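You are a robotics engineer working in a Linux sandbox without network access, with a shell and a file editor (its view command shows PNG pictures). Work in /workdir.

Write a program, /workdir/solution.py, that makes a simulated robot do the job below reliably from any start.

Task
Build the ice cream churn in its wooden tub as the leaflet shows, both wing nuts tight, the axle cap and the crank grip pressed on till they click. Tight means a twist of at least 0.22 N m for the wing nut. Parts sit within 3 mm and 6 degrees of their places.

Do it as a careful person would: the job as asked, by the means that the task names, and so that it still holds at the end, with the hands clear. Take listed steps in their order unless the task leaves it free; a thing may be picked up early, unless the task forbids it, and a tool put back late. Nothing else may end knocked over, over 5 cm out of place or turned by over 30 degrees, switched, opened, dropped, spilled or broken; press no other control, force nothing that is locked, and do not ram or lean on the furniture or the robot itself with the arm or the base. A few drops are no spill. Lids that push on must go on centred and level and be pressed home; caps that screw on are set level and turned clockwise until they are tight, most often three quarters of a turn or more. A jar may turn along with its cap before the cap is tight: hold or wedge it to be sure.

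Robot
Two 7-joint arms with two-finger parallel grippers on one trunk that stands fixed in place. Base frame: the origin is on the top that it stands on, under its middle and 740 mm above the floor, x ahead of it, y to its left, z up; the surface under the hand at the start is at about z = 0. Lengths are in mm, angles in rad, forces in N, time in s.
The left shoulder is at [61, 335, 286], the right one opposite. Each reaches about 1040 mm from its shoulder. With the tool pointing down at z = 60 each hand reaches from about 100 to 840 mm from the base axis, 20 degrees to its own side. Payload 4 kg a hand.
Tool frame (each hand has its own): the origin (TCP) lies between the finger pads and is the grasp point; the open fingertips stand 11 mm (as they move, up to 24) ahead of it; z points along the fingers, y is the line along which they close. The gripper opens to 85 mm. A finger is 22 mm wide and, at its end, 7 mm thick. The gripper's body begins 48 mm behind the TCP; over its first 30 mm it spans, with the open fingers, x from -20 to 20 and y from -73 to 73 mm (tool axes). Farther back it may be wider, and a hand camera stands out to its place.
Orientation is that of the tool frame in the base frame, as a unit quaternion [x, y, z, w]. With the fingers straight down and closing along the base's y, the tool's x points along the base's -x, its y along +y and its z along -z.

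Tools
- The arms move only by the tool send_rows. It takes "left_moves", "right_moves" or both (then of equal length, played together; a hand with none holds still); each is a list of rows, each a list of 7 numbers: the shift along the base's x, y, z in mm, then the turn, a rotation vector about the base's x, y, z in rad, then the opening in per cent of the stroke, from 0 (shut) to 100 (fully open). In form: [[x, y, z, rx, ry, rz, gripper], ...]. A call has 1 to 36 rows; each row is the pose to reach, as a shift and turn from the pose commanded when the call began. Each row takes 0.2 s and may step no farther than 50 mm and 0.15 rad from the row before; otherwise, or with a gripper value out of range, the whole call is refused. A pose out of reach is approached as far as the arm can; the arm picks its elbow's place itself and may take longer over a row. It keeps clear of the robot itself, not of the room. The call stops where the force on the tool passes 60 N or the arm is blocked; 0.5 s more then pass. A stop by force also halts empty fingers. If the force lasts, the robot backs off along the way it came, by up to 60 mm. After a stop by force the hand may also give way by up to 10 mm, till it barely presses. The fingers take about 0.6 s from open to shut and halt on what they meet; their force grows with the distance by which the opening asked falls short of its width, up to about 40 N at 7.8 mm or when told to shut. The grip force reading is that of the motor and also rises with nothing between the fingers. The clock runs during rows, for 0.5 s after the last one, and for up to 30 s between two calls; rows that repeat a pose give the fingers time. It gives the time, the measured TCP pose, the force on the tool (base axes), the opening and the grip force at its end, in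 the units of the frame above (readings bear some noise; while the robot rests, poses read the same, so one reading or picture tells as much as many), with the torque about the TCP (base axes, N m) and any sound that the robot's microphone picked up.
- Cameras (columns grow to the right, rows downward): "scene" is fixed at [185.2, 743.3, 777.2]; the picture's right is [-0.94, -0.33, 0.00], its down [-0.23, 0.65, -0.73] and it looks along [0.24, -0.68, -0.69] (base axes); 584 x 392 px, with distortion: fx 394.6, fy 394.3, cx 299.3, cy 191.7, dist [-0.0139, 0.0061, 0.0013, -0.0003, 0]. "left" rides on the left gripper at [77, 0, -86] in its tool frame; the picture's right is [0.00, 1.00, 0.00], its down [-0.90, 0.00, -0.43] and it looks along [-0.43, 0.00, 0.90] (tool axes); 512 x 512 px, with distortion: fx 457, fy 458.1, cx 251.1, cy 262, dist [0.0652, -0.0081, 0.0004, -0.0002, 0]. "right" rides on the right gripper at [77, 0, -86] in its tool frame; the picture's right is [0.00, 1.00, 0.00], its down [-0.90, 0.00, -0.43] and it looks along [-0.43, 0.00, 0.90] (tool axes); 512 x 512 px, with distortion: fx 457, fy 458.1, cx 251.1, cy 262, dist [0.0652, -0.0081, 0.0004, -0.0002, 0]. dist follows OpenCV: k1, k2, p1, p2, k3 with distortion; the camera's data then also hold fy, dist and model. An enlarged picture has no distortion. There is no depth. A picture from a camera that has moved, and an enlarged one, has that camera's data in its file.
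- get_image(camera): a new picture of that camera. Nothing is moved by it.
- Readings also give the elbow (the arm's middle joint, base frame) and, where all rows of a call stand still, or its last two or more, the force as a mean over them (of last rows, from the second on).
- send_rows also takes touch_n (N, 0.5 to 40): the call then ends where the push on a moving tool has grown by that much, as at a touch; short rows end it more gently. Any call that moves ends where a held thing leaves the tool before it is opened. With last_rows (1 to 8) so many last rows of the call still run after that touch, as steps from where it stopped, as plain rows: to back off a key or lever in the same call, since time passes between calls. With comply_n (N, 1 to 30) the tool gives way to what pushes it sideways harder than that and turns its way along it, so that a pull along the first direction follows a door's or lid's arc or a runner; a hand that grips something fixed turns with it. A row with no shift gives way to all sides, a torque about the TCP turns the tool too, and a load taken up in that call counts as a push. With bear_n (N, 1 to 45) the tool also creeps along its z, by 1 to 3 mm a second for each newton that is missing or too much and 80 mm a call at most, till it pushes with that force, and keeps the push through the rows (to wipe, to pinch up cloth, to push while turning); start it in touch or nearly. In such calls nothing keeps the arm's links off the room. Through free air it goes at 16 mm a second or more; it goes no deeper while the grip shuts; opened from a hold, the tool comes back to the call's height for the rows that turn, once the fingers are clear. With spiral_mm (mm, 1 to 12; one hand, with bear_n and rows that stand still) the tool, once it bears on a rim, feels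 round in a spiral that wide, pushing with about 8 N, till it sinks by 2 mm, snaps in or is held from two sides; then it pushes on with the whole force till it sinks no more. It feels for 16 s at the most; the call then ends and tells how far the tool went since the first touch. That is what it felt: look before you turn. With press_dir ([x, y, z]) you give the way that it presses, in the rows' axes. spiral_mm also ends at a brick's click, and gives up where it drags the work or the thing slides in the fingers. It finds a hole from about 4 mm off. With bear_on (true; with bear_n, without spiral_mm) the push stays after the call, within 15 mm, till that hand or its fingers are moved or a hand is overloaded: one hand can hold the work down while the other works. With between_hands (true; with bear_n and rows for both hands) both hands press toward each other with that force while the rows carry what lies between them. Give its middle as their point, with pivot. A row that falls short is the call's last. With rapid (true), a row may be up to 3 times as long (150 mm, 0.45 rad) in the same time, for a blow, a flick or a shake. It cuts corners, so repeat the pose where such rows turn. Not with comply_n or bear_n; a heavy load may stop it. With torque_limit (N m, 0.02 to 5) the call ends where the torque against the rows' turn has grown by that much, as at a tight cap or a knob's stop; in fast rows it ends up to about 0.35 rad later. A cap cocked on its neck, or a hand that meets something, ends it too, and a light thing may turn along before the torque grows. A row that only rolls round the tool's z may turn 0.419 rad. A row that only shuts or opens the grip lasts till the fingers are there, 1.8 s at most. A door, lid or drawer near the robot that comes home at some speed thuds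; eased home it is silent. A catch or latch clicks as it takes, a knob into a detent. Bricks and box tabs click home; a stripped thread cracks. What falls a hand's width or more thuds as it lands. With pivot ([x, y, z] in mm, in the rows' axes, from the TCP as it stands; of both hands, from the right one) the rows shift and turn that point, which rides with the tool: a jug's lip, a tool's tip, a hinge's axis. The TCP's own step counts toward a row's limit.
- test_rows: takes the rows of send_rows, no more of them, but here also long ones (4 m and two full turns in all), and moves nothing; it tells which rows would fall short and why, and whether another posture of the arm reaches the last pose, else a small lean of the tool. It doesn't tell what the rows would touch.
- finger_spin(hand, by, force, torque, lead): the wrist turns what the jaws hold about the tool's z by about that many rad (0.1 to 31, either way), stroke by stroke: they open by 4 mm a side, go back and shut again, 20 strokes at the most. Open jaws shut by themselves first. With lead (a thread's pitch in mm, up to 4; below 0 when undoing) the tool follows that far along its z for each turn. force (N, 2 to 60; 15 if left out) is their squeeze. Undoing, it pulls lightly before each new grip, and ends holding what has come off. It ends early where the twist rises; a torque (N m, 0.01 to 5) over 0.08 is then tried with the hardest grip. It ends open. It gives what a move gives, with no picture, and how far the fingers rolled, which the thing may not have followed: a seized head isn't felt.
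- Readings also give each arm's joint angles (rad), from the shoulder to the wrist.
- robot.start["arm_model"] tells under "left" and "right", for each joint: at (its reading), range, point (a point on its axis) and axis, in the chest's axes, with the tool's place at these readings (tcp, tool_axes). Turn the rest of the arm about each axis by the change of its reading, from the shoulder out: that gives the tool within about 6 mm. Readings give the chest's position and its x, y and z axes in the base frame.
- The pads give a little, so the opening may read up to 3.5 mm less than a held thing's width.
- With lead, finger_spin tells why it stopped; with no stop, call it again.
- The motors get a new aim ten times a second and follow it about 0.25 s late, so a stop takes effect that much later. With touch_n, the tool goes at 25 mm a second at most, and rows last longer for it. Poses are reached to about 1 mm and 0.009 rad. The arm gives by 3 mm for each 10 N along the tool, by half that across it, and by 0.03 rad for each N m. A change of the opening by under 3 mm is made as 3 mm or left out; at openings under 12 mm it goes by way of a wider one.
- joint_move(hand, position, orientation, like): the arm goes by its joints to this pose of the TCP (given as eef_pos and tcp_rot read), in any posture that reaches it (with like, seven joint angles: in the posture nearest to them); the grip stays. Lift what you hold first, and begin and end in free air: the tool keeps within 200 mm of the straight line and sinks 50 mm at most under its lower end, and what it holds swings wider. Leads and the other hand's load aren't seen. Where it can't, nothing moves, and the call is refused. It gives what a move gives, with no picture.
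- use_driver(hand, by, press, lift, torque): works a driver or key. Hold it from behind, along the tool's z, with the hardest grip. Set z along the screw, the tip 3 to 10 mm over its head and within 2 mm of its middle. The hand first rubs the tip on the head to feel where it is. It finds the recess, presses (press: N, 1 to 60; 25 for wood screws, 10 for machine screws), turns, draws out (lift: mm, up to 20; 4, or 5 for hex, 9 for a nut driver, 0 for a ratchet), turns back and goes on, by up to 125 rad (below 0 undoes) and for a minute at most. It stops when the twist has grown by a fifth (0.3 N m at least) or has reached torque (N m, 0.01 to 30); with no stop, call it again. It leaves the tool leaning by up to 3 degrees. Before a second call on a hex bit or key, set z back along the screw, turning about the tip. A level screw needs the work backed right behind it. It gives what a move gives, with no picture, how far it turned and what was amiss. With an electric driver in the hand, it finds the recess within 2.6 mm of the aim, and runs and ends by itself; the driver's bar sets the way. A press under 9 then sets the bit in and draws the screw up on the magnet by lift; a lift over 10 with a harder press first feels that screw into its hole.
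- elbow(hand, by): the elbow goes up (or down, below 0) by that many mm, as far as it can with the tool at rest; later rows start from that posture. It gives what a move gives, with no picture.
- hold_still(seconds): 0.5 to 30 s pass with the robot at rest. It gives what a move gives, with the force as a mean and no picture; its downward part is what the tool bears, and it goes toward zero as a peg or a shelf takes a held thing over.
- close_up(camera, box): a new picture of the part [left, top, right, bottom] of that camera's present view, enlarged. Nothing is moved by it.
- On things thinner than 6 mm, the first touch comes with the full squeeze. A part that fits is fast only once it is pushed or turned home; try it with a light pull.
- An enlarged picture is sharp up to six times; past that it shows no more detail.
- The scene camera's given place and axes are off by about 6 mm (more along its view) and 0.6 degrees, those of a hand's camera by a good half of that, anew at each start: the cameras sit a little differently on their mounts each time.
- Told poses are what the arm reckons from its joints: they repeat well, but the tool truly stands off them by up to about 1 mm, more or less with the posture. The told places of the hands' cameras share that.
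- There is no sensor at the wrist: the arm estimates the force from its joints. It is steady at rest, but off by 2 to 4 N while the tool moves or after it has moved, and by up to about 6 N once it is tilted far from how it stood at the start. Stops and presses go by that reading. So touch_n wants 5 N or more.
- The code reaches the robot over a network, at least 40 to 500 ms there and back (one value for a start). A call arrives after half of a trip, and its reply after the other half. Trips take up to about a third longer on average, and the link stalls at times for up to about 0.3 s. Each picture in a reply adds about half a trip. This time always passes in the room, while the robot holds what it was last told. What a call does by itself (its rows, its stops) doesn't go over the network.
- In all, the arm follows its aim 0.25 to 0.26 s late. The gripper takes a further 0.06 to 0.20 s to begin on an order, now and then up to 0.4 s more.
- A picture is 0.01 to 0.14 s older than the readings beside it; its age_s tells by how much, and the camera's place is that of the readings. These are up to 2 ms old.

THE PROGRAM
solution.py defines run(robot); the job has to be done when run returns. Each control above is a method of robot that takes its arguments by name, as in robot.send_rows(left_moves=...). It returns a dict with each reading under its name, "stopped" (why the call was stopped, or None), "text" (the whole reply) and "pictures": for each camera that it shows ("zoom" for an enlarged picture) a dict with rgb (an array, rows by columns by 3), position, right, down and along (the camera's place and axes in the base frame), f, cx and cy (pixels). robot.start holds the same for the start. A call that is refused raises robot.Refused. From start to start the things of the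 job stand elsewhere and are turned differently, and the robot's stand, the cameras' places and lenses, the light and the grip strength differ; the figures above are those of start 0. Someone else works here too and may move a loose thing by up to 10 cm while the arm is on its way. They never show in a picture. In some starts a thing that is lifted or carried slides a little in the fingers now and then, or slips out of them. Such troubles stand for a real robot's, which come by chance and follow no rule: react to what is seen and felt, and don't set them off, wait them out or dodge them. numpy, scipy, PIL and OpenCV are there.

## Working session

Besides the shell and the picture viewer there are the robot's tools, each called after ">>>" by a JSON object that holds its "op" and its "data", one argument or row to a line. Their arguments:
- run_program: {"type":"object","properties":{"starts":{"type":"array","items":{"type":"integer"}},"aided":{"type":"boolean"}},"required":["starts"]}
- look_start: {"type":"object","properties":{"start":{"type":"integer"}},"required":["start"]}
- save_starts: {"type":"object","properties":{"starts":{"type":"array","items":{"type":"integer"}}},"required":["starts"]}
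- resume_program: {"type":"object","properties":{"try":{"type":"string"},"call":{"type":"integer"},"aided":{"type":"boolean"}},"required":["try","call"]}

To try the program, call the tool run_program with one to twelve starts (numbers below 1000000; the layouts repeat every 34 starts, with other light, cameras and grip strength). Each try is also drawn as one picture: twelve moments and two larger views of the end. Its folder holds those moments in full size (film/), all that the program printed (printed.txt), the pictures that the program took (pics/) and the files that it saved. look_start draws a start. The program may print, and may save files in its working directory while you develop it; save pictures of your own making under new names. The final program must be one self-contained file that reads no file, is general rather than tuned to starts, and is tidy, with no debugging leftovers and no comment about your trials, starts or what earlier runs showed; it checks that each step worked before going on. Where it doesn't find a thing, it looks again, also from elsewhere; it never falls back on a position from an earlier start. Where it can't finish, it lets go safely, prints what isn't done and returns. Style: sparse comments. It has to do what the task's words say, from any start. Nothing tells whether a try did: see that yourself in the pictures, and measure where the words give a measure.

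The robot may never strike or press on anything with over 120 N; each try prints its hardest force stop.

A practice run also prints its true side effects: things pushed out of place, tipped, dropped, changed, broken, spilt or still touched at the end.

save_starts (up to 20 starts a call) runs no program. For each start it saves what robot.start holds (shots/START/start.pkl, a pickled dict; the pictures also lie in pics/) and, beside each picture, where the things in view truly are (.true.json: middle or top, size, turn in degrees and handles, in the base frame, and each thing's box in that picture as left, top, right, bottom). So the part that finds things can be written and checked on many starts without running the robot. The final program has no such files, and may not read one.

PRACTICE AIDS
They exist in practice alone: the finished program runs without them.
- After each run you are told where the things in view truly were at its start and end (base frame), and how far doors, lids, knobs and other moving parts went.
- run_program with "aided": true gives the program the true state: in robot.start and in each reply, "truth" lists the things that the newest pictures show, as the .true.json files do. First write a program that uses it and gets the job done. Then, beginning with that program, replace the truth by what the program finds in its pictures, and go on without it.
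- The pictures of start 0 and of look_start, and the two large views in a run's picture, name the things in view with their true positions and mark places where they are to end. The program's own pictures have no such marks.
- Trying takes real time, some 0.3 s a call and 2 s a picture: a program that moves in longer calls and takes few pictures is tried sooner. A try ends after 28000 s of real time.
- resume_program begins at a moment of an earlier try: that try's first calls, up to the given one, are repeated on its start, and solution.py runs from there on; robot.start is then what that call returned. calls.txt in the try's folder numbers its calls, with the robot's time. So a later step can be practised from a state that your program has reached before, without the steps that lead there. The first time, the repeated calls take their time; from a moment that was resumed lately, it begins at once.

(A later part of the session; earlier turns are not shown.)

```bash
cd /workdir; cat dev/p6_rig.py
```

```text
def other(hand):
    return HANDS[hand == "left"]


def finger_tip(width):
    """How far the fingertips stand ahead of the TCP at this opening."""
    return np.sqrt(57.15 ** 2 - (width / 2 - 4.9) ** 2) - 32.44


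@functools.cache
def gripper_balls(width):
    """Balls (x, y, z, radius) in the tool frame that fill the gripper, its camera and the wrist."""
    half, tip = width / 2, finger_tip(width)
    finger = [(x, half + 3.5, tip - back, 4) for x in (-7.5, 0, 7.5) for back in (4, 11, 18)]
    finger += [(x, half + out, tip - back, r) for x in (-6, 6) for out, back, r in ((6, 26, 7), (10, 35, 10))]
    finger += [(0, half + 15, tip - 48, 16), (0, 42 + half / 3, -64, 18), (0, 24, -68, 21), (0, 20, -100, 38)]
    body = [(0, 0, -68, 21), (75, 0, -95, 28), (45, 0, -110, 28), (0, 0, -135, 42), (0, 0, -185, 78), (0, 0, -260, 50)]
    return np.r_[finger, np.multiply(finger, (1, -1, 1, 1)), body]


def moved_balls(T, balls):
    return np.c_[apply(T, balls[:, :3]), balls[:, 3]]


def strung(a, b, r, count):
    return raised(np.linspace(a, b, count), r)


TRUNK = np.r_[strung((0, 0, 0), (0, 0, 70), 50, 4), strung((-90, 0, 110), (50, 0, 110), 38, 7),
              strung((-50, 0, 130), (-150, 0, 850), 28, 26), [(-170, 0, 950, 110)]]
FOLDED = np.array([0, -0.3, 0, 0.5, 0, 1.2, 0])
STROKE = 85.2


class Rig:
    """The two arms, moved clear of all that is known to stand in the room."""

    def __init__(self, robot):
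        self.robot, self.now, self.tools = robot, {}, {}
        self.note(robot.start)
        self.arms = {h: Arm(h, robot.start) for h in HANDS}
        self.lens = {h: robot.start["pictures"][h] for h in HANDS}
        self.told_mount = {h: inv(self.tool(h)) @ pose(p["position"], self.axes_of(p)) for h, p in self.lens.items()}
        self.mount = dict(self.told_mount)
        self.opening = {h: STROKE for h in HANDS}
        columns = [strung(a.root[:3, 3] * (1, 1, 0), a.root[:3, 3], 56, 8) for a in self.arms.values()]
        idle = {h: np.r_[self.arm_balls(h, FOLDED), strung(*self.arms[h].place(FOLDED)[1][:2], 66, 10)] for h in HANDS}
        self.fixed = {h: np.concatenate([TRUNK, *columns, idle[other(h)]]) for h in HANDS}
        self.folded = set()
        self.things = []
        self.wall = None
        self.aimed = {h: self.tool(h)[:3, 3] for h in HANDS}
        self.hand, self.heard = HANDS[0], ""
        self.held = self.hold = self.squeezed = None

    def call(self, name, **arguments):
        try:
            reply = getattr(self.robot, name)(**arguments)
        except self.robot.Refused as refusal:
            raise Refused(f"{name} was refused: {refusal}")
        self.note(reply)
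        self.heard += str(reply.get("heard") or "")
        if self.held and (self.width(self.hand) < 0.45 * self.squeezed or "left the tool" in (reply["stopped"] or "")):
            part, self.held = self.held, None
            part.T, self.aimed[self.hand] = self.load, self.tool(self.hand)[:3, 3]
            raise Lost(f"the {part.name} left the fingers")
        return reply

    def note(self, reply):
        self.now = reply
        for hand in HANDS:
            self.tools[hand] = pose(reply[hand + "_eef_pos"], Rotation.from_quat(reply[hand + "_tcp_rot"]).as_matrix())

    def tool(self, hand):
        return self.tools[hand]

    def joints(self, hand):
        return np.array(self.now[hand + "_joint angles"])

    def width(self, hand):
        return self.now[hand + "_grip_width"]

    def push(self, hand):
        return self.now[hand + "_wrist_force"][2]

    def twist(self, hand):
        return self.now[hand + "_ft_torque"][2]

    @property
    def clicked(self):
        return "snap" in self.heard or "click" in self.heard

    @staticmethod
    def axes_of(picture):
        return Rotation.from_matrix(np.c_[picture["right"], picture["down"], picture["along"]]).as_matrix()

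    @property
    def load(self):
        """The pose of the held part."""
        return self.tool(self.hand) @ self.hold

    def scenery(self, *but):
        """Shapes and poses of all known things that are not in the hand."""
        return [(t.shape, t.T) for t in self.things if t.T is not None and t is not self.held and t not in but]

    def in_sight(self, *but):
        """The scenery and the held part."""
        return self.scenery(*but) + ([(self.held.shape, self.load)] if self.held else [])

    def clearance(self, hand, balls, but=(), floor=0.0):
        """The least distance of these balls from the room, the trunk and the other arm, up to 60."""
        centres, radii = balls[:, :3], balls[:, 3]
        gap = min((centres[:, 2] - radii).min() - floor, 60.0)
        if self.wall is not None:
            gap = min(gap, (-apply(inv(self.wall), centres)[:, 1] - radii).min())
        fixed = self.fixed[hand]
        gap = min(gap, (cdist(centres, fixed[:, :3]) - radii[:, None] - fixed[:, 3]).min())
        for shape, T in self.scenery(*but):
            local = apply(inv(T), centres)
            near = np.linalg.norm(local - np.clip(local, *shape.box), axis=1) - radii < gap
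            if near.any():
                gap = min(gap, (shape.tree.query(local[near])[0] - radii[near]).min())
        return gap

    def arm_balls(self, hand, q, opening=STROKE):
        T, (shoulder, elbow, wrist) = self.arms[hand].place(q)
        links = strung((shoulder + elbow) / 2, elbow, 58, 5), strung(elbow, wrist, 56, 7)
        return np.concatenate([*links, moved_balls(T, gripper_balls(round(opening)))])

    def sweep(self, hand, stops):
        """The balls that fill the arm and its load, at each of many postures between these."""
        postures = [q for a, b in zip(stops, stops[1:] + stops[-1:])
                    for q in np.linspace(a, b, int(abs(b - a) @ (40, 40, 25, 30, 15, 15, 5)) + 1, endpoint=False)]
        balls = np.array([self.arm_balls(hand, q, max(self.width(hand), self.opening[hand])) for q in postures])
        if not self.held:
            return balls
        load = raised(apply(self.hold, self.held.shape.sparse), 3)
        return np.concatenate([balls, [moved_balls(self.arms[hand].place(q)[0], load) for q in postures]], 1)

    def way_clearance(self, hand, stops):
        return self.clearance(hand, np.concatenate(self.sweep(hand, stops)))

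    def can_pass(self, hand, tools, gap):
        """Whether the arm can go straight from one of these poses to the next."""
        stops = [self.arms[hand].solve(T) for T in tools]
        if any(q is None for q in stops) or any(abs(a - b).max() > 1.5 for a, b in zip(stops, stops[1:])):
            return False
        return self.way_clearance(hand, stops) > gap

    def lifted(self, hand, q, level):
        """A posture with the tool higher up: straight up if it can be, else drawn in or raised by the shoulder."""
        arm = self.arms[hand]
        T = arm.place(q)[0]
        inward, rise = (arm.root - T)[:3, 3] * (1, 1, 0), level - T[2, 3]
        swung = np.clip(q - arm.signs * (0, min(rise / norm(inward), 0.6), 0, 0, 0, 0, 0), arm.low, arm.high)
        for back in (0, 30, 60, 100, 150, 220):
            higher = arm.solve(pose(unit(inward) * back + Z * rise) @ T)
            if higher is not None and abs(higher - q).max() < 1.6:
                return max((higher, swung), key=lambda p: self.way_clearance(hand, [q, p])) if back else higher
        return swung

    def detour(self, hand, start, goal, is_clear):
        """A way through postures picked at random, grown from both ends."""
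        arm, random, trees = self.arms[hand], np.random.default_rng(0), ([[start]], [[goal]])
        for side in (0, 1) * 400:
            near = trees[side][random.integers(len(trees[side]))]
            q = np.clip(near[-1] + random.normal(0, 0.2, 7) * (1, 1, 0, 1, 1, 1, 1), arm.low, arm.high)
            if is_clear([near[-1], q]):
                trees[side].append([*near, q])
                far = min(trees[1 - side], key=lambda path: norm(path[-1] - q))
                if is_clear([q, far[-1]]):
                    return [*near, q, *far[::-1]][::-1 if side else 1]
        raise Trouble("there is no clear way")

    def route(self, hand, start, goal):
        """The lowest way between two postures that keeps well clear, but for what is close to something at its ends."""
        ends = [self.sweep(hand, [q])[0] for q in (start, goal)]
        rooms = [np.array([self.clearance(hand, ball[None]) - 3 for ball in end]) for end in ends]

        def is_clear(stops, margin=5):
            balls = self.sweep(hand, stops)
            needs = [room + (margin - 5) / 150 * np.linalg.norm(balls - end, axis=2) for end, room in zip(ends, rooms)]
            balls[..., 3] += np.minimum(np.minimum(*needs), margin)
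            return self.clearance(hand, np.concatenate(balls)) >= 0

        heights = [self.arms[hand].place(q)[0][2, 3] for q in (start, goal)]
        for margin, rise in itertools.product((20, 12, 5), (0, 50, 100, 160, 230, 320, 420)):
            level = min(heights) + rise
            stops = [start, *(self.lifted(hand, q, level) for q, z in zip((start, goal), heights) if z < level), goal]
            if is_clear(stops, margin):
                return stops
        return self.detour(hand, start, goal, is_clear)

    def swing(self, hand, start, goal):
        """A joint move, in pieces where the tool would stray, an outstretched arm would lag, or the robot refuses."""
        arm = self.arms[hand]
        path = np.array([arm.place(q)[0][:3, 3] for q in np.linspace(start, goal, 9)])
        strays = np.linalg.norm(path - np.linspace(path[0], path[-1], 9), axis=1).max() > 130
        sinks = path[:, 2].min() < path[[0, -1], 2].min() - 25
        lags = norm((arm.place(start)[1][2] - arm.root[:3, 3])[:2]) > 650 and start[1] - goal[1] > 0.12
        T = arm.place(goal)[0]
        if not (strays or sinks or lags):
            with contextlib.suppress(Refused):
                quaternion = Rotation.from_matrix(T[:3, :3]).as_quat().tolist()
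                self.call("joint_move", hand=hand, position=T[:3, 3].tolist(), orientation=quaternion, like=goal.tolist())
                self.aimed[hand] = T[:3, 3]
                return self.check_move(hand)
        if abs(goal - start).max() > 0.12:
            self.swing(hand, start, (start + goal) / 2)
            self.swing(hand, (start + goal) / 2, goal)
        else:
            self.glide(hand, T, touch_n=20)
            self.check_move(hand)

    def check_move(self, hand):
        if reason := self.now["stopped"]:
            self.call("hold_still", seconds=1.5)
            self.aimed[hand] = self.tool(hand)[:3, 3]
            raise Trouble(f"the arm {reason}")

    def go(self, hand, goal):
        for q in self.route(hand, self.joints(hand), goal)[1:]:
            if abs(q - self.joints(hand)).max() > 0.004:
                self.swing(hand, self.joints(hand), q)

    def fold(self, hand):
        if hand not in self.folded:
            self.go(hand, np.r_[FOLDED[:6], np.clip(self.joints(hand)[6], -2.8, 2.8)])
            self.folded.add(hand)

    def travel(self, hand, T):
        """Takes the tool to T through free air, with the other arm folded away."""
        goal = self.arms[hand].solve(T)
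        if goal is None:
            raise Trouble("a pose is out of reach")
        self.fold(other(hand))
        self.folded.discard(hand)
        self.hand = hand
        self.go(hand, goal)

    def rows(self, hand, rows, **options):
        """Plays rows of shifts and turns, and keeps count of the commanded position."""
        percent = float(np.clip(100 * self.opening[hand] / STROKE, 0, 100))
        origin, step = self.aimed[hand], np.array(rows[-1][:3], float)
        self.call("send_rows", **{hand + "_moves": [[*map(float, row), percent] for row in rows]}, **options)
        if self.now["stopped"]:
            step = unit(step) * (unit(step) @ (self.tool(hand)[:3, 3] - origin))
        self.aimed[hand] = origin + step

    def glide(self, hand, T, pace=25.0, **options):
        """Takes the tool to T along a straight line; of the arm's present miss, half is taken to last."""
        here = self.tool(hand)
        origin = here[:3, 3] + np.clip((self.aimed[hand] - here[:3, 3]) / 2, -1.2, 1.2)
        step = np.r_[T[:3, 3] - origin, rotvec(T @ inv(here))]
        count = min(int(max(norm(step[:3]) / pace, norm(step[3:]) / 0.12)) + 1, 36)
        self.rows(hand, np.linspace(0, step, count + 1)[1:], **options)

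    def roll(self, hand, angle, pace, rise=0.0, **options):
        """Turns the tool about the upright."""
        self.rows(hand, np.linspace(0, (0, 0, rise, 0, 0, angle), int(abs(angle) / pace) + 2)[1:], **options)

    def set_fingers(self, hand, opening):
        self.opening[hand] = opening
        self.rows(hand, np.zeros((1, 6)))

    def lift_clear(self, hand):
        """Raises the hand and its load straight up till they are clear of all things, as far as the arm reaches."""
        start = goal = self.tool(hand)
        for rise in (10, 20, 30, 50, 80, 110, 140, 170, 200):
            q = self.arms[hand].solve(shift(z=rise) @ start)
            if q is None:
                break
            goal = shift(z=rise) @ start
            if rise >= 30 and self.way_clearance(hand, [q]) > 9:
                break
        self.glide(hand, goal, pace=10, touch_n=20)
        self.check_move(hand)

    def camera_at(self, hand, tool):
        """The hand's camera as it would see from this tool pose."""
        lens, width = self.lens[hand], self.width(hand)
        blockers = [(FINGER, tool @ turn(Z * a) @ shift(0, width / 2, finger_tip(width))) for a in (0, PI)]
        return Camera(tool @ self.mount[hand], lens["f"], (lens["cx"], lens["cy"]), lens["rgb"].shape[1::-1], blockers)

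    def view(self, hand, around=None):
        """A picture from the hand's camera, enlarged round the given points if there are any."""
        if around is None:
            picture = self.robot.get_image(camera=hand)["pictures"][hand]
        else:
            camera = self.camera_at(hand, self.tool(hand))
            full = camera.size.min()
            uv = np.clip(camera.project(around), 0, full)
            side = int(np.clip(1.15 * np.ptp(uv, axis=0).max() + 20, full / 5, full))
            left, top = (int(c) for c in np.clip((uv.min(0) + uv.max(0) - side) / 2, 0, full - side))
            picture = self.robot.close_up(camera=hand, box=[left, top, left + side, top + side])["pictures"]["zoom"]
        # The camera's axes are told with more digits than the tool's.
        self.tools[hand] = pose(self.tool(hand)[:3, 3], self.axes_of(picture) @ self.told_mount[hand][:3, :3].T)
        camera = self.camera_at(hand, self.tool(hand))
        return View(picture, camera.T, camera.blockers)

    def vantage(self, hand, eye, target, roll=0.0):
        """The tool pose that looks from eye to target, with the picture's top away from the arm's base."""
        along = unit(np.subtract(target, eye))
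        right = unit(np.cross(along, way(heading(eye - self.arms[hand].root[:3, 3]) + roll)))
        return pose(eye, np.c_[right, np.cross(along, right), along]) @ inv(self.mount[hand])
```

```bash
cd /workdir; cat dev/p7_plan.py dev/p8_scout.py
```

```text
# ---------------------------------------------------------------- planning

# A part goes down to its seat in the tub through one or two mouths. A mouth belongs to a host, lies at
# some height and is entered when the part is at another; size is how much of the host to look at there.
Step = collections.namedtuple("Step", "kind seat mouths")
Mouth = collections.namedtuple("Mouth", "host height entry size play keyed", defaults=[False])
SHAFT, AXLE, STUD = Mouth(PADDLE, 188, 188, 13, 0.6), Mouth(BRIDGE, 211, 211, 10, 0.8), Mouth(TUB, 180, 183, 8, 0.8)
POCKET, TEETH = Mouth(TUB, 75, 75, 0, 1.5), Mouth(BRIDGE, 188, 188, 0, 0)
# Pressing the grip onto a crank that overhangs would lever the crank off. So the crank goes on half a turn
# back, where it sags onto the small gear, and is cranked forward at the end; what it drives starts back as well.
SAG, LAG = about((15, 0, 0), Y * 0.085), PI / 3
STEPS = (
    Step(BLOCK, shift(0, 66, 12), [POCKET]),
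    Step(BLOCK, shift(0, -66, 12), [POCKET]),
    Step(CAN, shift(0, 0, 12), [Mouth(TUB, 22, 22, 0, 1.2)]),
    Step(PADDLE, flat(0, 0, LAG, 16.5), [Mouth(CAN, 140, 140, 50, 3), Mouth(CAN, 22, 23, 0, 1.0)]),
    Step(COVER, shift(0, 0, 134), [SHAFT._replace(entry=182, play=1.2), Mouth(CAN, 140, 140, 50, 1.0)]),
    Step(BRIDGE, shift(0, 0, 160), [Mouth(TUB, 188, 188, 0, 2), Mouth(TUB, 180, 180, 0, 0.8)]),
    Step(NUT, shift(112, 0, 170), [STUD]),
    Step(NUT, shift(-112, 0, 170), [STUD]),
    Step(BUSH, shift(0, 0, 160), [SHAFT, Mouth(BRIDGE, 170, 170, 10, 0.7)]),
    Step(SMALL_GEAR, flat(0, 0, LAG, 178), [SHAFT._replace(keyed=True)]),
    Step(LARGE_GEAR, shift(48, 0, 178), [AXLE, TEETH]),
    Step(CRANK, flat(48, 0, PI, 192), [AXLE._replace(size=0), Mouth(LARGE_GEAR, 200, 200, 16, 0.7, True)]),
    Step(GRIP, shift(-14, 0, 200), [Mouth(CRANK, 222, 222, 10, 0.7)]),
    Step(CAP, shift(48, 0, 200), [AXLE]),
)
Plan = collections.namedtuple("Plan", "cost hand width grasp start goals")
WIDE, LOOSE = 16, 8
SLIGHT_TILTS = (0, 0.06, 0.15)
ALL_TILTS = (0, 0.15, 0.35, 0.6, 0.8, 1.0, 1.3, 1.55, 1.9, 2.2, 2.5, 2.8, 3.1)


def grasp_of(pinch, T, flip, tilt, floor=0.0):
    """The tool's pose on a part that rests at T, its fingertips just clear of what it rests on."""
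    line = T @ pose(pinch.middle) @ turn(Z * (pinch.heading - PI / 2)) @ turn(X * pinch.slope)
    tool = line @ turn(Z * flip) @ turn(Y * (PI + tilt)) @ shift(z=pinch.depth)
    x, y, z, height = tool[2]
    low = max(0.0, floor + 1.5 + 11 * abs(x) + (pinch.width + WIDE + 14) / 2 * abs(y) - height) / max(1 - y * y, 0.1)
    return inv(T) @ tool @ shift(low * x * (1 - 0.9 * z), 0, low * (z + 0.9 * x * x) - finger_tip(pinch.width))


def is_handy(tool):
    return abs(tool[2, 1]) < 0.8 and tool[2, 2] < -0.2


def headroom(balls):
    """How far a gripper is above the table, with a margin for all but the fingers."""
    return (balls[:, 2] - balls[:, 3] - 4 * (balls[:, 3] > 9)).min()


def fits(shape, pinch, grasp):
    """Whether the open gripper is clear of a part, and its pads will meet the part at the pinch."""
    balls = moved_balls(grasp, gripper_balls(round(pinch.width + WIDE)))
    if (shape.tree.query(balls[:, :3])[0] - balls[:, 3]).min() < 0.5:
        return False
    x, y, z = apply(inv(grasp), shape.skin).T
    between = y[(abs(x) < 11) & (z < finger_tip(pinch.width) - 1.5) & (abs(y) < pinch.width / 2 + 8)]
    return len(between) > 0 and np.ptp(between) > pinch.width - 3.5


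def relabel(kind, T, like):
    """The same pose, turned by the part's symmetry to be as near as it can to another."""
    angle = yaw_of(inv(T) @ like)
    return T @ turn(Z * (angle - wrap(angle, kind.period) if kind.period else angle))


class Planner:
    """Chooses hands, grasps and, for parts that can't go straight to their seats, stops on the table."""

    def __init__(self, rig):
        self.rig = rig
        self.ground = None
        self.shunned = []

    def stance(self, hand, but, tool, opening, back, rise):
        """How awkward it is to stand at a tool pose and to come to it, and the joint angles there."""
        rig, arm = self.rig, self.rig.arms[hand]
        q = arm.solve(tool) if is_handy(tool) else None
        nearby = [] if q is None else [arm.solve(tool @ shift(z=-back)), arm.solve(shift(z=rise) @ tool)]
        if q is None or any(p is None or abs(p - q).max() > 1.2 for p in nearby):
            return None
        balls = np.concatenate([rig.arm_balls(hand, q, opening), rig.arm_balls(hand, nearby[0], opening)])
        gap = rig.clearance(hand, balls, but, floor=-60)
        if gap < 1.5 or headroom(balls) < 0:
            return None
        strain = np.maximum(0.6 - np.minimum(q - arm.low, arm.high - q), 0).sum()
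        failures = sum(abs(T - tool)[:3, :3].max() < 0.3 and norm((T - tool)[:3, 3]) < 10 for T in self.shunned)
        return 3 * strain + 0.3 * max(0, 12 - gap) + 2 * angle_between(tool[:3, 2], -Z) + 12 * abs(tool[2, 1]) + 4 * failures, q

    def takes(self, part, T, tilt, pinches, hands=HANDS):
        """The ways to take a part from pose T at one tilt: a plan with no goal yet, and the joint angles."""
        shape = part.shape
        for (rank, pinch), flip, side in itertools.product(enumerate(pinches), (0, PI), {tilt, -tilt}):
            grasps = [(T @ S, grasp_of(pinch, T @ S, flip, side, shape.bottom(T))) for S in part.kind.turns]
            grasps = [(S, grasp) for S, grasp in grasps if is_handy(S @ grasp) and fits(shape, pinch, grasp)]
            for hand in hands:
                starts = [(S, grasp, self.stance(hand, [part], S @ grasp, pinch.width + WIDE, 45, 30)) for S, grasp in grasps]
                extra = 0.3 * min(rank, 2) + 1.5 * (hand != self.rig.hand)
                for S, grasp, (cost, q) in sorted((s for s in starts if s[2]), key=lambda s: s[2][0])[:3]:
                    yield Plan(cost + extra, hand, pinch.width, grasp, S, []), q

    def ends(self, part, take, goals, rise):
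        """The plans that bring a part from one way of taking it to each of these poses."""
        plan, start = take
        for goal in goals:
            if stance := self.stance(plan.hand, [part], goal @ plan.grasp, plan.width + LOOSE, 24, rise):
                yield plan._replace(cost=plan.cost + stance[0] + 0.3 * abs(stance[1] - start).max(), goals=[goal, *goals])

    def best(self, part, T, goals, rise, tilts, pinches, hands=HANDS):
        """The best hand and grasp to take a part from pose T to one of these poses."""
        for tilt in tilts if goals else ():
            plans = [plan for take in self.takes(part, T, tilt, pinches, hands) for plan in self.ends(part, take, goals, rise)]
            if plans:
                return min(plans, key=lambda plan: plan.cost)
        return None

    def remoteness(self, spot):
        return sum(max(0, abs(norm(spot[:2] - arm.root[:2, 3]) - 470) - 110) for arm in self.rig.arms.values())

    def spots(self, part):
        """Open places among those where things have stood, the handiest first."""
        rig, extent = self.rig, min(np.linalg.norm(part.shape.skin[:, :2], axis=1).max(), 50)
        grid = np.mgrid[tuple(map(slice, self.ground.min_bound, self.ground.max_bound, (30, 30)))].reshape(2, -1).T
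        rated = []
        for spot in grid[self.ground.find_simplex(grid) >= 0]:
            balls = np.array([[*spot, 20, extent + 10], [*spot, 120, 50]])
            room = rig.clearance(rig.hand, balls, but=[part], floor=-200)
            if room > 0:
                rated.append((0.15 * self.remoteness(spot) - room, *spot))
        spots = []
        for _, *spot in sorted(rated):
            if all(norm(np.subtract(spot, known)) > 100 for known in spots):
                spots.append(spot)
        return spots[:7]

    def placings(self, part, spot, rest, period):
        """Poses in which a part can rest at a spot, clear of other things."""
        poses = [flat(*spot, yaw) @ rest for yaw in np.arange(0, period - 0.01, PI / 6)] or [flat(*spot, 0) @ rest]
        skins = [raised(apply(T, part.shape.sparse), 0) for T in poses]
        return [T for T, skin in zip(poses, skins) if self.rig.clearance(self.rig.hand, skin, [part], -200) > 12]

    def screwing_hands(self):
        """The elbow swings wide while the wrist rolls, so a hand near the wall must not do that."""
        return [h for h in HANDS if -apply(inv(self.rig.wall), self.rig.arms[h].root[:3, 3])[1] > 480]

    def steady(self, part, places, yaws, along):
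        """The best hand and grasp to hold an upright round part and take it through these places without a turn."""
        pinch, options = part.kind.holds[0], []
        for hand, tilt, yaw in itertools.product(HANDS, (0, 0.15, -0.15, 0.35, -0.35), yaws):
            grasp = turn(Z * yaw) @ grasp_of(pinch, part.T, PI / 2, tilt)
            stances = [self.stance(hand, [part, *along], pose(at) @ grasp, pinch.width + WIDE, 30, 10) for at in places]
            if all(stances):
                options.append((max(cost for cost, _ in stances) + 1.5 * (hand != self.rig.hand), hand, grasp))
        if not options:
            raise Trouble(f"the {part.name} is out of reach")
        return min(options, key=lambda option: option[0])[1:]

    def to_seat(self, part, T, step, seat):
        if lean_of(T) > 0.1:
            return None
        seats = [seat @ S for S in part.kind.turns]
        rise = step.mouths[0].entry - step.seat[2, 3] + 12
        if part.kind is NUT:
            return self.best(part, T, seats, rise, (0,), NUT.holds, self.screwing_hands())
        return self.best(part, T, seats, rise, SLIGHT_TILTS, part.kind.holds)

    def to_stop(self, part, step, seat):
        """A move to a place from which the part can go to its seat, or else can be stood up."""
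        kind, spots = part.kind, self.spots(part)
        tilts = sorted(ALL_TILTS, key=lambda tilt: abs(tilt - lean_of(part.T) / 2))
        for spot in spots if lean_of(part.T) < 2 else ():
            standing = [T for T in self.placings(part, spot, np.eye(4), kind.period) if self.to_seat(part, T, step, seat)]
            if plan := self.best(part, part.T, [T @ S for T in standing for S in kind.turns], 30, tilts, kind.holds + kind.spare):
                return plan
        return self.to_tip(part, spots)

    def to_tip(self, part, spots):
        """A move that leaves a fallen part so that it tips over to be as near to upright as it can."""
        shape, pinches, options = part.shape, part.kind.holds + part.kind.spare, []
        takes = [take for tilt in ALL_TILTS for take in self.takes(part, part.T, tilt, pinches)]
        for take, lean, side in itertools.product(takes, np.arange(-1.0, 1.2, 0.125), (0, -0.4, 0.4, -0.7, 0.7)):
            T = turn(X * side) @ turn(Y * (PI + lean)) @ inv(take[0].grasp)
            T = shape.grounded(pose(-apply(T, shape.middle)) @ T)
            drop = max(0.0, 0.5 - headroom(moved_balls(T @ take[0].grasp, gripper_balls(round(take[0].width + LOOSE)))))
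            if drop < 8 and (not side or take[0].width < 12):
                farther = turn(unit(swing(Z, T[:3, 2])) * 0.25) @ T
                rest, worst = shape.settled(T), shape.settled(farther)
                cost = 3 * lean_of(rest) + 2 * lean_of(worst) + 1.5 * norm(rotvec(rest @ inv(T)))
                options.append((cost + 0.3 * drop + abs(side) + 0.15 * take[0].cost, take, shift(z=drop) @ T))
        for _, take, T in sorted(options, key=lambda option: option[0])[:300]:
            for spot in spots[:3]:
                plans = sorted(self.ends(part, take, self.placings(part, spot, T, 2 * PI), 30), key=lambda plan: plan.cost)
                if plans:
                    return max(plans, key=lambda plan: self.prospect(part, shape.settled(plan.goals[0])))
        return None

    def prospect(self, part, T):
        """Whether a part that lies at T can be taken from well behind its top, so as to be stood up."""
        takes = self.takes(part, T, max(0.0, lean_of(T) - 0.9), part.kind.holds + part.kind.spare)
        return next(takes, None) is not None

    def to_shove(self, part):
        """A hand, and the ends of a stroke of its shut fingertips that pushes a part to a more open place."""
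        rig, points = self.rig, apply(part.T, part.shape.sparse)

        def room(push):
            return rig.clearance(rig.hand, raised(points + push, 0), [part], -200)

        pushes = [70 * way(a) for a in np.arange(16) * PI / 8 if part.shape.bottom(part.T) < 6]
        pushes = [push for push in pushes if min(room(push / k) for k in (1, 2, 4)) > min(room(0) - 1, 5)]
        pushes.sort(key=lambda push: 0.15 * self.remoteness(part.middle + push) - room(push))
        hands, sides = (rig.hand, other(rig.hand)), np.arange(8) * PI / 4
        ways = itertools.product((0, 0.5, -0.5), pushes, (0.01, 0.35, 0.7), sides, np.arange(4) * PI / 2, hands)
        for aside, push, lean, side, roll, hand in ways:
            frame = flat(*part.middle[:2], heading(push))
            x, y, _ = apply(inv(frame), points).T
            line = aside * np.ptp(y) / 2
            tip = frame @ shift(x[abs(y - line) < 20].min(initial=0) - 18, line, 0)
            tool = tip @ turn(way(side) * lean) @ turn(Z * roll) @ turn(Y * PI) @ shift(z=-finger_tip(0))
            tool = shift(z=1.5 - headroom(moved_balls(tool, gripper_balls(0)))) @ tool
            stances = (self.stance(hand, [part] * bool(k), pose(0.4 * k * push) @ tool, 0, 45, 30) for k in range(4))
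            if all(stances):
                return hand, tool, pose(1.2 * push) @ tool
        raise Stuck(f"the {part.name} can't be taken from where it is")

# ---------------------------------------------------------------- finding things

FRONT = np.array([400.0, 0, 0])
NEAR_FIELDS = [(-250, 170), (-250, -140), (250, -140), (250, 170)]
FAR_FIELDS = [(0, -220), (-400, 0), (0, 220), (400, 0), (-420, 280), (-420, -280), (420, -280), (420, 280), (0, 0)]
BY_SIZE = (BRIDGE, CRANK, BLOCK, CAN, COVER, SMALL_GEAR, BUSH, GRIP, LARGE_GEAR, CAP, PADDLE, NUT)


class Scout:
    """Finds the tub and the parts with the hands' cameras."""

    def __init__(self, rig):
        self.rig = rig
        self.tub, self.leaflet = Thing(TUB), Thing(LEAFLET)
        self.parts = [Thing(step.kind) for step in STEPS]
        self.tub.seat = np.eye(4)
        self.calibrated = set()
        self.memory = None
        rig.things = [self.tub, self.leaflet, *self.parts]

    def look_down(self, target, height, roll=0.0):
        """Takes a camera to where it sees the target from above, and tells whether it could."""
        rig = self.rig
        hands = [rig.hand] if rig.held else [rig.hand, other(rig.hand)]
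        options = sorted(itertools.product((0, 0.15, 0.35, 0.55, 0.75), hands), key=lambda o: o[0] + 0.3 * (o[1] != rig.hand))
        for back, hand in options:
            for aim in (FRONT, rig.arms[hand].root[:3, 3]):
                T = rig.vantage(hand, target + height * (Z + back * way(heading(aim - target))), target, roll)
                if rig.can_pass(hand, [T], 20):
                    rig.travel(hand, T)
                    return True
        return False

    def find_tub(self):
        rig = self.rig
        for aside in (0, -150, 150):
            rig.travel(rig.hand, rig.vantage(rig.hand, FRONT + (0, 20, 700), FRONT + aside * Y))
            view = rig.view(rig.hand)
            free = uncovered(view, [], rig.fixed[rig.hand])
            found = [locate(view, TUB, np.eye(4), view.on_plane(uv, TUB.blob[1]), 45) for uv in patches(view, TUB, free, 4)]
            score, T = max(found, key=lambda f: f[0], default=(0, None))
            if score > 0.7 * TUB.clarity:
                self.tub.T = T
                return
        raise Trouble("the tub is not to be seen")

    def find_leaflet(self):
        """The leaflet stands behind the tub, before the wall; that tells the tub's back from its front."""
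        rig = self.rig
        sides = sorted((self.tub.T, self.tub.T @ turn(Z * PI)), key=lambda T: -T[0, 1])
        for roll, T in itertools.product((0, 0.6), sides):
            look = rig.vantage(rig.hand, FRONT + (0, 20, 650), apply(T, (0, 390, 130)), roll)
            if rig.can_pass(rig.hand, [look], 20):
                rig.travel(rig.hand, look)
                rest = turn(Z * (yaw_of(T) - 0.35))
                score, found = search(rig.view(rig.hand), LEAFLET.shape, rest, 0.7, apply(T, (0, 385, 0)), 130)
                if score > 0.7 * LEAFLET.clarity:
                    self.tub.T, self.leaflet.T, rig.wall = T, found, T @ shift(y=500)
                    return
        raise Trouble("the leaflet is not to be seen")

    def move_churn(self, change):
        for thing in self.rig.things:
            if thing.seat is not None:
                thing.T = change @ thing.T

    @property
    def anchor(self):
        """What shows best where the churn is."""
        return next((part for part in self.parts if part.kind is BRIDGE and part.seat is not None), self.tub)

    def track(self, view, least, turning=0.05):
        """Brings the churn's pose up to date if it shows clearly enough near where it was."""
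        anchor = self.anchor
        others = self.rig.in_sight(anchor)
        T = refine([view], anchor.shape, anchor.T, (3, 3, 0, 0, 0, turning), 5.0, others)
        if seen := view.score(anchor.shape, T, others) > least * anchor.kind.clarity:
            self.move_churn(T @ inv(anchor.T))
        return seen

    def calibrate(self, hand):
        """Finds how the camera sits on its hand, from pictures of the tub."""
        rig, views, tools = self.rig, [], []
        if hand in self.calibrated:
            return
        centre = apply(self.tub.T, (0, 0, 80))
        outward = turn(Z * heading(centre - rig.arms[hand].root[:3, 3]))
        for roll in sorted((-1.8, 0, 1.8), key=lambda roll: roll * rig.joints(hand)[6]):
            poses = (pose(centre) @ outward @ turn(Y * (PI - lean)) @ turn(Z * (PI + roll)) @ shift(40, 0, -270)
                     for lean in (0, 0.15, 0.3, 0.5, 0.7, -0.2))
            T = next((T for T in poses if rig.can_pass(hand, [T], 20)), None)
            if T is not None:
                rig.travel(hand, T)
                views.append(rig.view(hand))
                tools.append(rig.tool(hand))
        if len(views) < 2:
            raise Trouble("the tub can't be looked at")
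        error, T = calibrate(views, tools, self.tub.T, rig.scenery(self.tub))
        rig.mount[hand] = rig.mount[hand] @ error
        self.move_churn(T @ inv(self.tub.T))
        self.calibrated.add(hand)

    def measure_tub(self):
        """Finds the churn again from above, after it may have moved."""
        rig, anchor = self.rig, self.anchor
        for roll in (0, 1.2, -1.2):
            if self.look_down(apply(self.tub.T, (0, 0, 100)), 360, roll):
                view, before = rig.view(rig.hand), anchor.T
                found = search(view, anchor.shape, turn(-Z) @ before, 2, anchor.middle, 110, rig.in_sight(*rig.things))[1]
                for guess in (before, found):
                    self.move_churn(guess @ inv(anchor.T))
                    if self.track(view, 0.7 - 0.15 * (guess is found)):
                        return
                self.move_churn(before @ inv(anchor.T))
        raise Trouble("the tub is not to be seen")

    def confirm(self, part, poses):
        """The score and pose of a part in an enlarged picture, the best of these guesses at one place."""
        rig, kind = self.rig, part.kind
        points = np.concatenate([apply(T, kind.shape.sparse) for T in poses])
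        view, others = rig.view(rig.hand, np.r_[points - 8, points + 8]), rig.scenery()
        found = [locate(view, kind, T, apply(T, kind.shape.middle), 5 + 3 * (len(poses) > 1), others, strict=True) for T in poses]
        score, T = max(((score + part.credit(T), T) for score, T in found), key=lambda f: f[0])
        return score * (rig.clearance(rig.hand, raised(apply(T, kind.shape.sparse), 0), floor=-200) > 0.5), T

    def scan(self, parts):
        """Looks for these parts in the present view; one that was lost may rest in any way."""
        rig = self.rig
        view = rig.view(rig.hand)
        for part in sorted(parts, key=lambda part: BY_SIZE.index(part.kind)):
            kind, others, places = part.kind, rig.scenery(), []
            rests = kind.rests if part.last_seen is not None or kind is GRIP else kind.rests[:1]
            heights = [min(kind.blob[1], 0.7 * apply(rest, kind.shape.sparse)[:, 2].max()) for rest in rests]
            radius = 4 + 0.15 * np.ptp(kind.shape.box, axis=0).max()
            for uv in patches(view, kind, uncovered(view, others, rig.fixed[rig.hand]), 8 if kind is NUT else 3):
                found = [locate(view, kind, rest, view.on_plane(uv, z), radius, others) for rest, z in zip(rests, heights)]
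                if found := [f for f in found if f[0] > 0.35 * kind.clarity]:
                    places.append((max(score for score, _ in found), [T for _, T in found]))
            places.sort(key=lambda place: -place[0])
            score, T = max((self.confirm(part, poses) for _, poses in places[:4]), key=lambda f: f[0], default=(0, None))
            if part.last_seen is not None and score > 0.5 * kind.clarity and self.examine(part, apply(T, kind.shape.middle)):
                return
            if score > 0.78 * kind.clarity:
                part.place(T)

    def sweep(self, parts, fields):
        """Scans these fields of the table till all the parts are found, and tells whether they are."""
        for target, height, roll in fields:
            if self.look_down(target, height, roll):
                self.scan([part for part in parts if part.T is None])
            if all(part.T is not None for part in parts):
                return True
        return False

    def find(self, parts):
        fields = [(apply(self.tub.T, (*at, 0)), 560, 0) for at in NEAR_FIELDS]
        fields += [(apply(self.tub.T, (*at, 0)), 450, 0.8) for at in FAR_FIELDS + NEAR_FIELDS]
        if not self.sweep(parts, fields):
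            raise NotFound("not found: " + ", ".join(part.name for part in parts if part.T is None))

    def outlooks(self, centre, distance, size=0):
        """A hand, and three tool poses from which it sees a thing of this size from different sides."""
        rig, points, choices = self.rig, np.maximum(centre + size * directions(24), (-np.inf, -np.inf, 1)), []
        for hand in (rig.hand, other(rig.hand)):
            inward, options, chosen = heading(rig.arms[hand].root[:3, 3] - centre), [], []
            for lean, side in itertools.product((0.28, 0.55, 0.85), np.arange(12) * PI / 6):
                sight = unit(Z + lean * way(inward + side))
                T = rig.vantage(hand, centre + distance * sight, centre + 0.08 * distance * way(inward))
                if rig.can_pass(hand, [T], 20):
                    seen = rig.camera_at(hand, T).sees(points, rig.scenery()).mean() if size else 1
                    options.append((seen - 0.15 * lean, sight, T))
            while options and len(chosen) < 3:
                apart = [min([0.45] + [angle_between(sight, known) for _, known, _ in chosen]) for _, sight, _ in options]
                k = np.argmax(np.add(apart, [option[0] for option in options]))
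                chosen.append((options[k][0] + apart[k], *options.pop(k)[1:]))
            choices.append((sum(c[0] for c in chosen) + 0.4 * (hand == rig.hand), hand, [c[2] for c in chosen]))
        _, hand, tools = max(choices, key=lambda choice: choice[0])
        if not tools:
            raise Trouble("there is no room to look from")
        return hand, tools

    def look_from(self, hand, tool, around=None):
        self.rig.travel(hand, tool)
        if self.rig.opening[hand] < STROKE:
            self.rig.set_fingers(hand, STROKE)
        return self.rig.view(hand, around)

    def memorise(self):
        """Takes pictures of the churn as it is, against which a part will show that falls on it."""
        hand, tools = self.outlooks(apply(self.tub.T, (0, 0, 110)), 400)
        loose = [(*part.middle, part.shape.extent + 25) for part in self.parts if part.seat is None and part.T is not None]
        self.memory = hand, tools, [self.look_from(hand, T) for T in tools], np.reshape(loose, (-1, 4))

    def identify(self, part, views, centre, guesses):
        """Takes the pose that fits these pictures best, if it fits well, and tells whether it does."""
        kind, others = part.kind, self.rig.scenery()
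        fits = fit_anyhow(views, kind, centre, guesses, others)
        _, score, T = max(fits, key=lambda fit: fit[0] * (1 + part.credit(fit[2]) / kind.clarity))
        if score + part.credit(T) > 0.65 * kind.clarity:
            part.place(T)
        return part.T is not None

    def examine(self, part, centre):
        """Looks from three sides for a part that may lie or lean in any way near a point on the table."""
        kind, extent, others = part.kind, part.shape.extent, self.rig.scenery()
        hand, tools = self.outlooks(centre, 240 + extent, extent / 2)
        views = [self.look_from(hand, T, centre + (1.2 * extent + 20) * directions(30)) for T in tools]
        guesses = [locate(view, kind, rest, centre, 12 + extent / 3, others)[1] for view in views[:2] for rest in kind.rests]
        return self.identify(part, views, centre, guesses)

    def search_churn(self, part, guesses):
        """Looks for a part on, in or beside the churn, where it differs from the pictures that were kept of it."""
        (hand, tools, earlier, loose), extent = self.memory, part.shape.extent
        views = [self.look_from(hand, T) for T in tools]
        masks = [np.maximum(uncovered(view, [], loose), 1 - uncovered(view, [(TUB.shape, self.tub.T)], loose[:0]))
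                 * view.changes(old) for view, old in zip(views, earlier)]
        for centre in marked_places(views, masks, self.tub.T[:3, 3], 170, extent, self.rig.scenery()):
            if centre[2] < 80 and norm((centre - self.tub.T[:3, 3])[:2]) > 90:
                self.examine(part, centre)
            else:
                close = [self.look_from(hand, T, centre + (1.1 * extent + 12) * directions(30)) for T in tools]
                for near, view, mask in zip(close, views, masks):
                    near.heed(view.as_seen_by(near, mask, centre[2]))
                self.identify(part, close, centre, guesses)
            if part.T is not None:
                return True
        return False

    def find_again(self, part, guesses):
        """Looks for a part round the place where it was lost, on the churn, and then over the whole table."""
        near = apply(part.last_seen, part.shape.middle) * (1, 1, 0)
        searches = [lambda: self.sweep([part], [(near, 380, 0), (near, 380, 1.5)]), lambda: self.search_churn(part, guesses)]
        if not any(search() for search in searches[::1 if norm(near - self.tub.T[:3, 3]) > 150 else -1]):
            self.find([part])

    def survey(self):
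        self.find_tub()
        self.find_leaflet()
        self.calibrate(self.rig.hand)
        self.find(self.parts)
```

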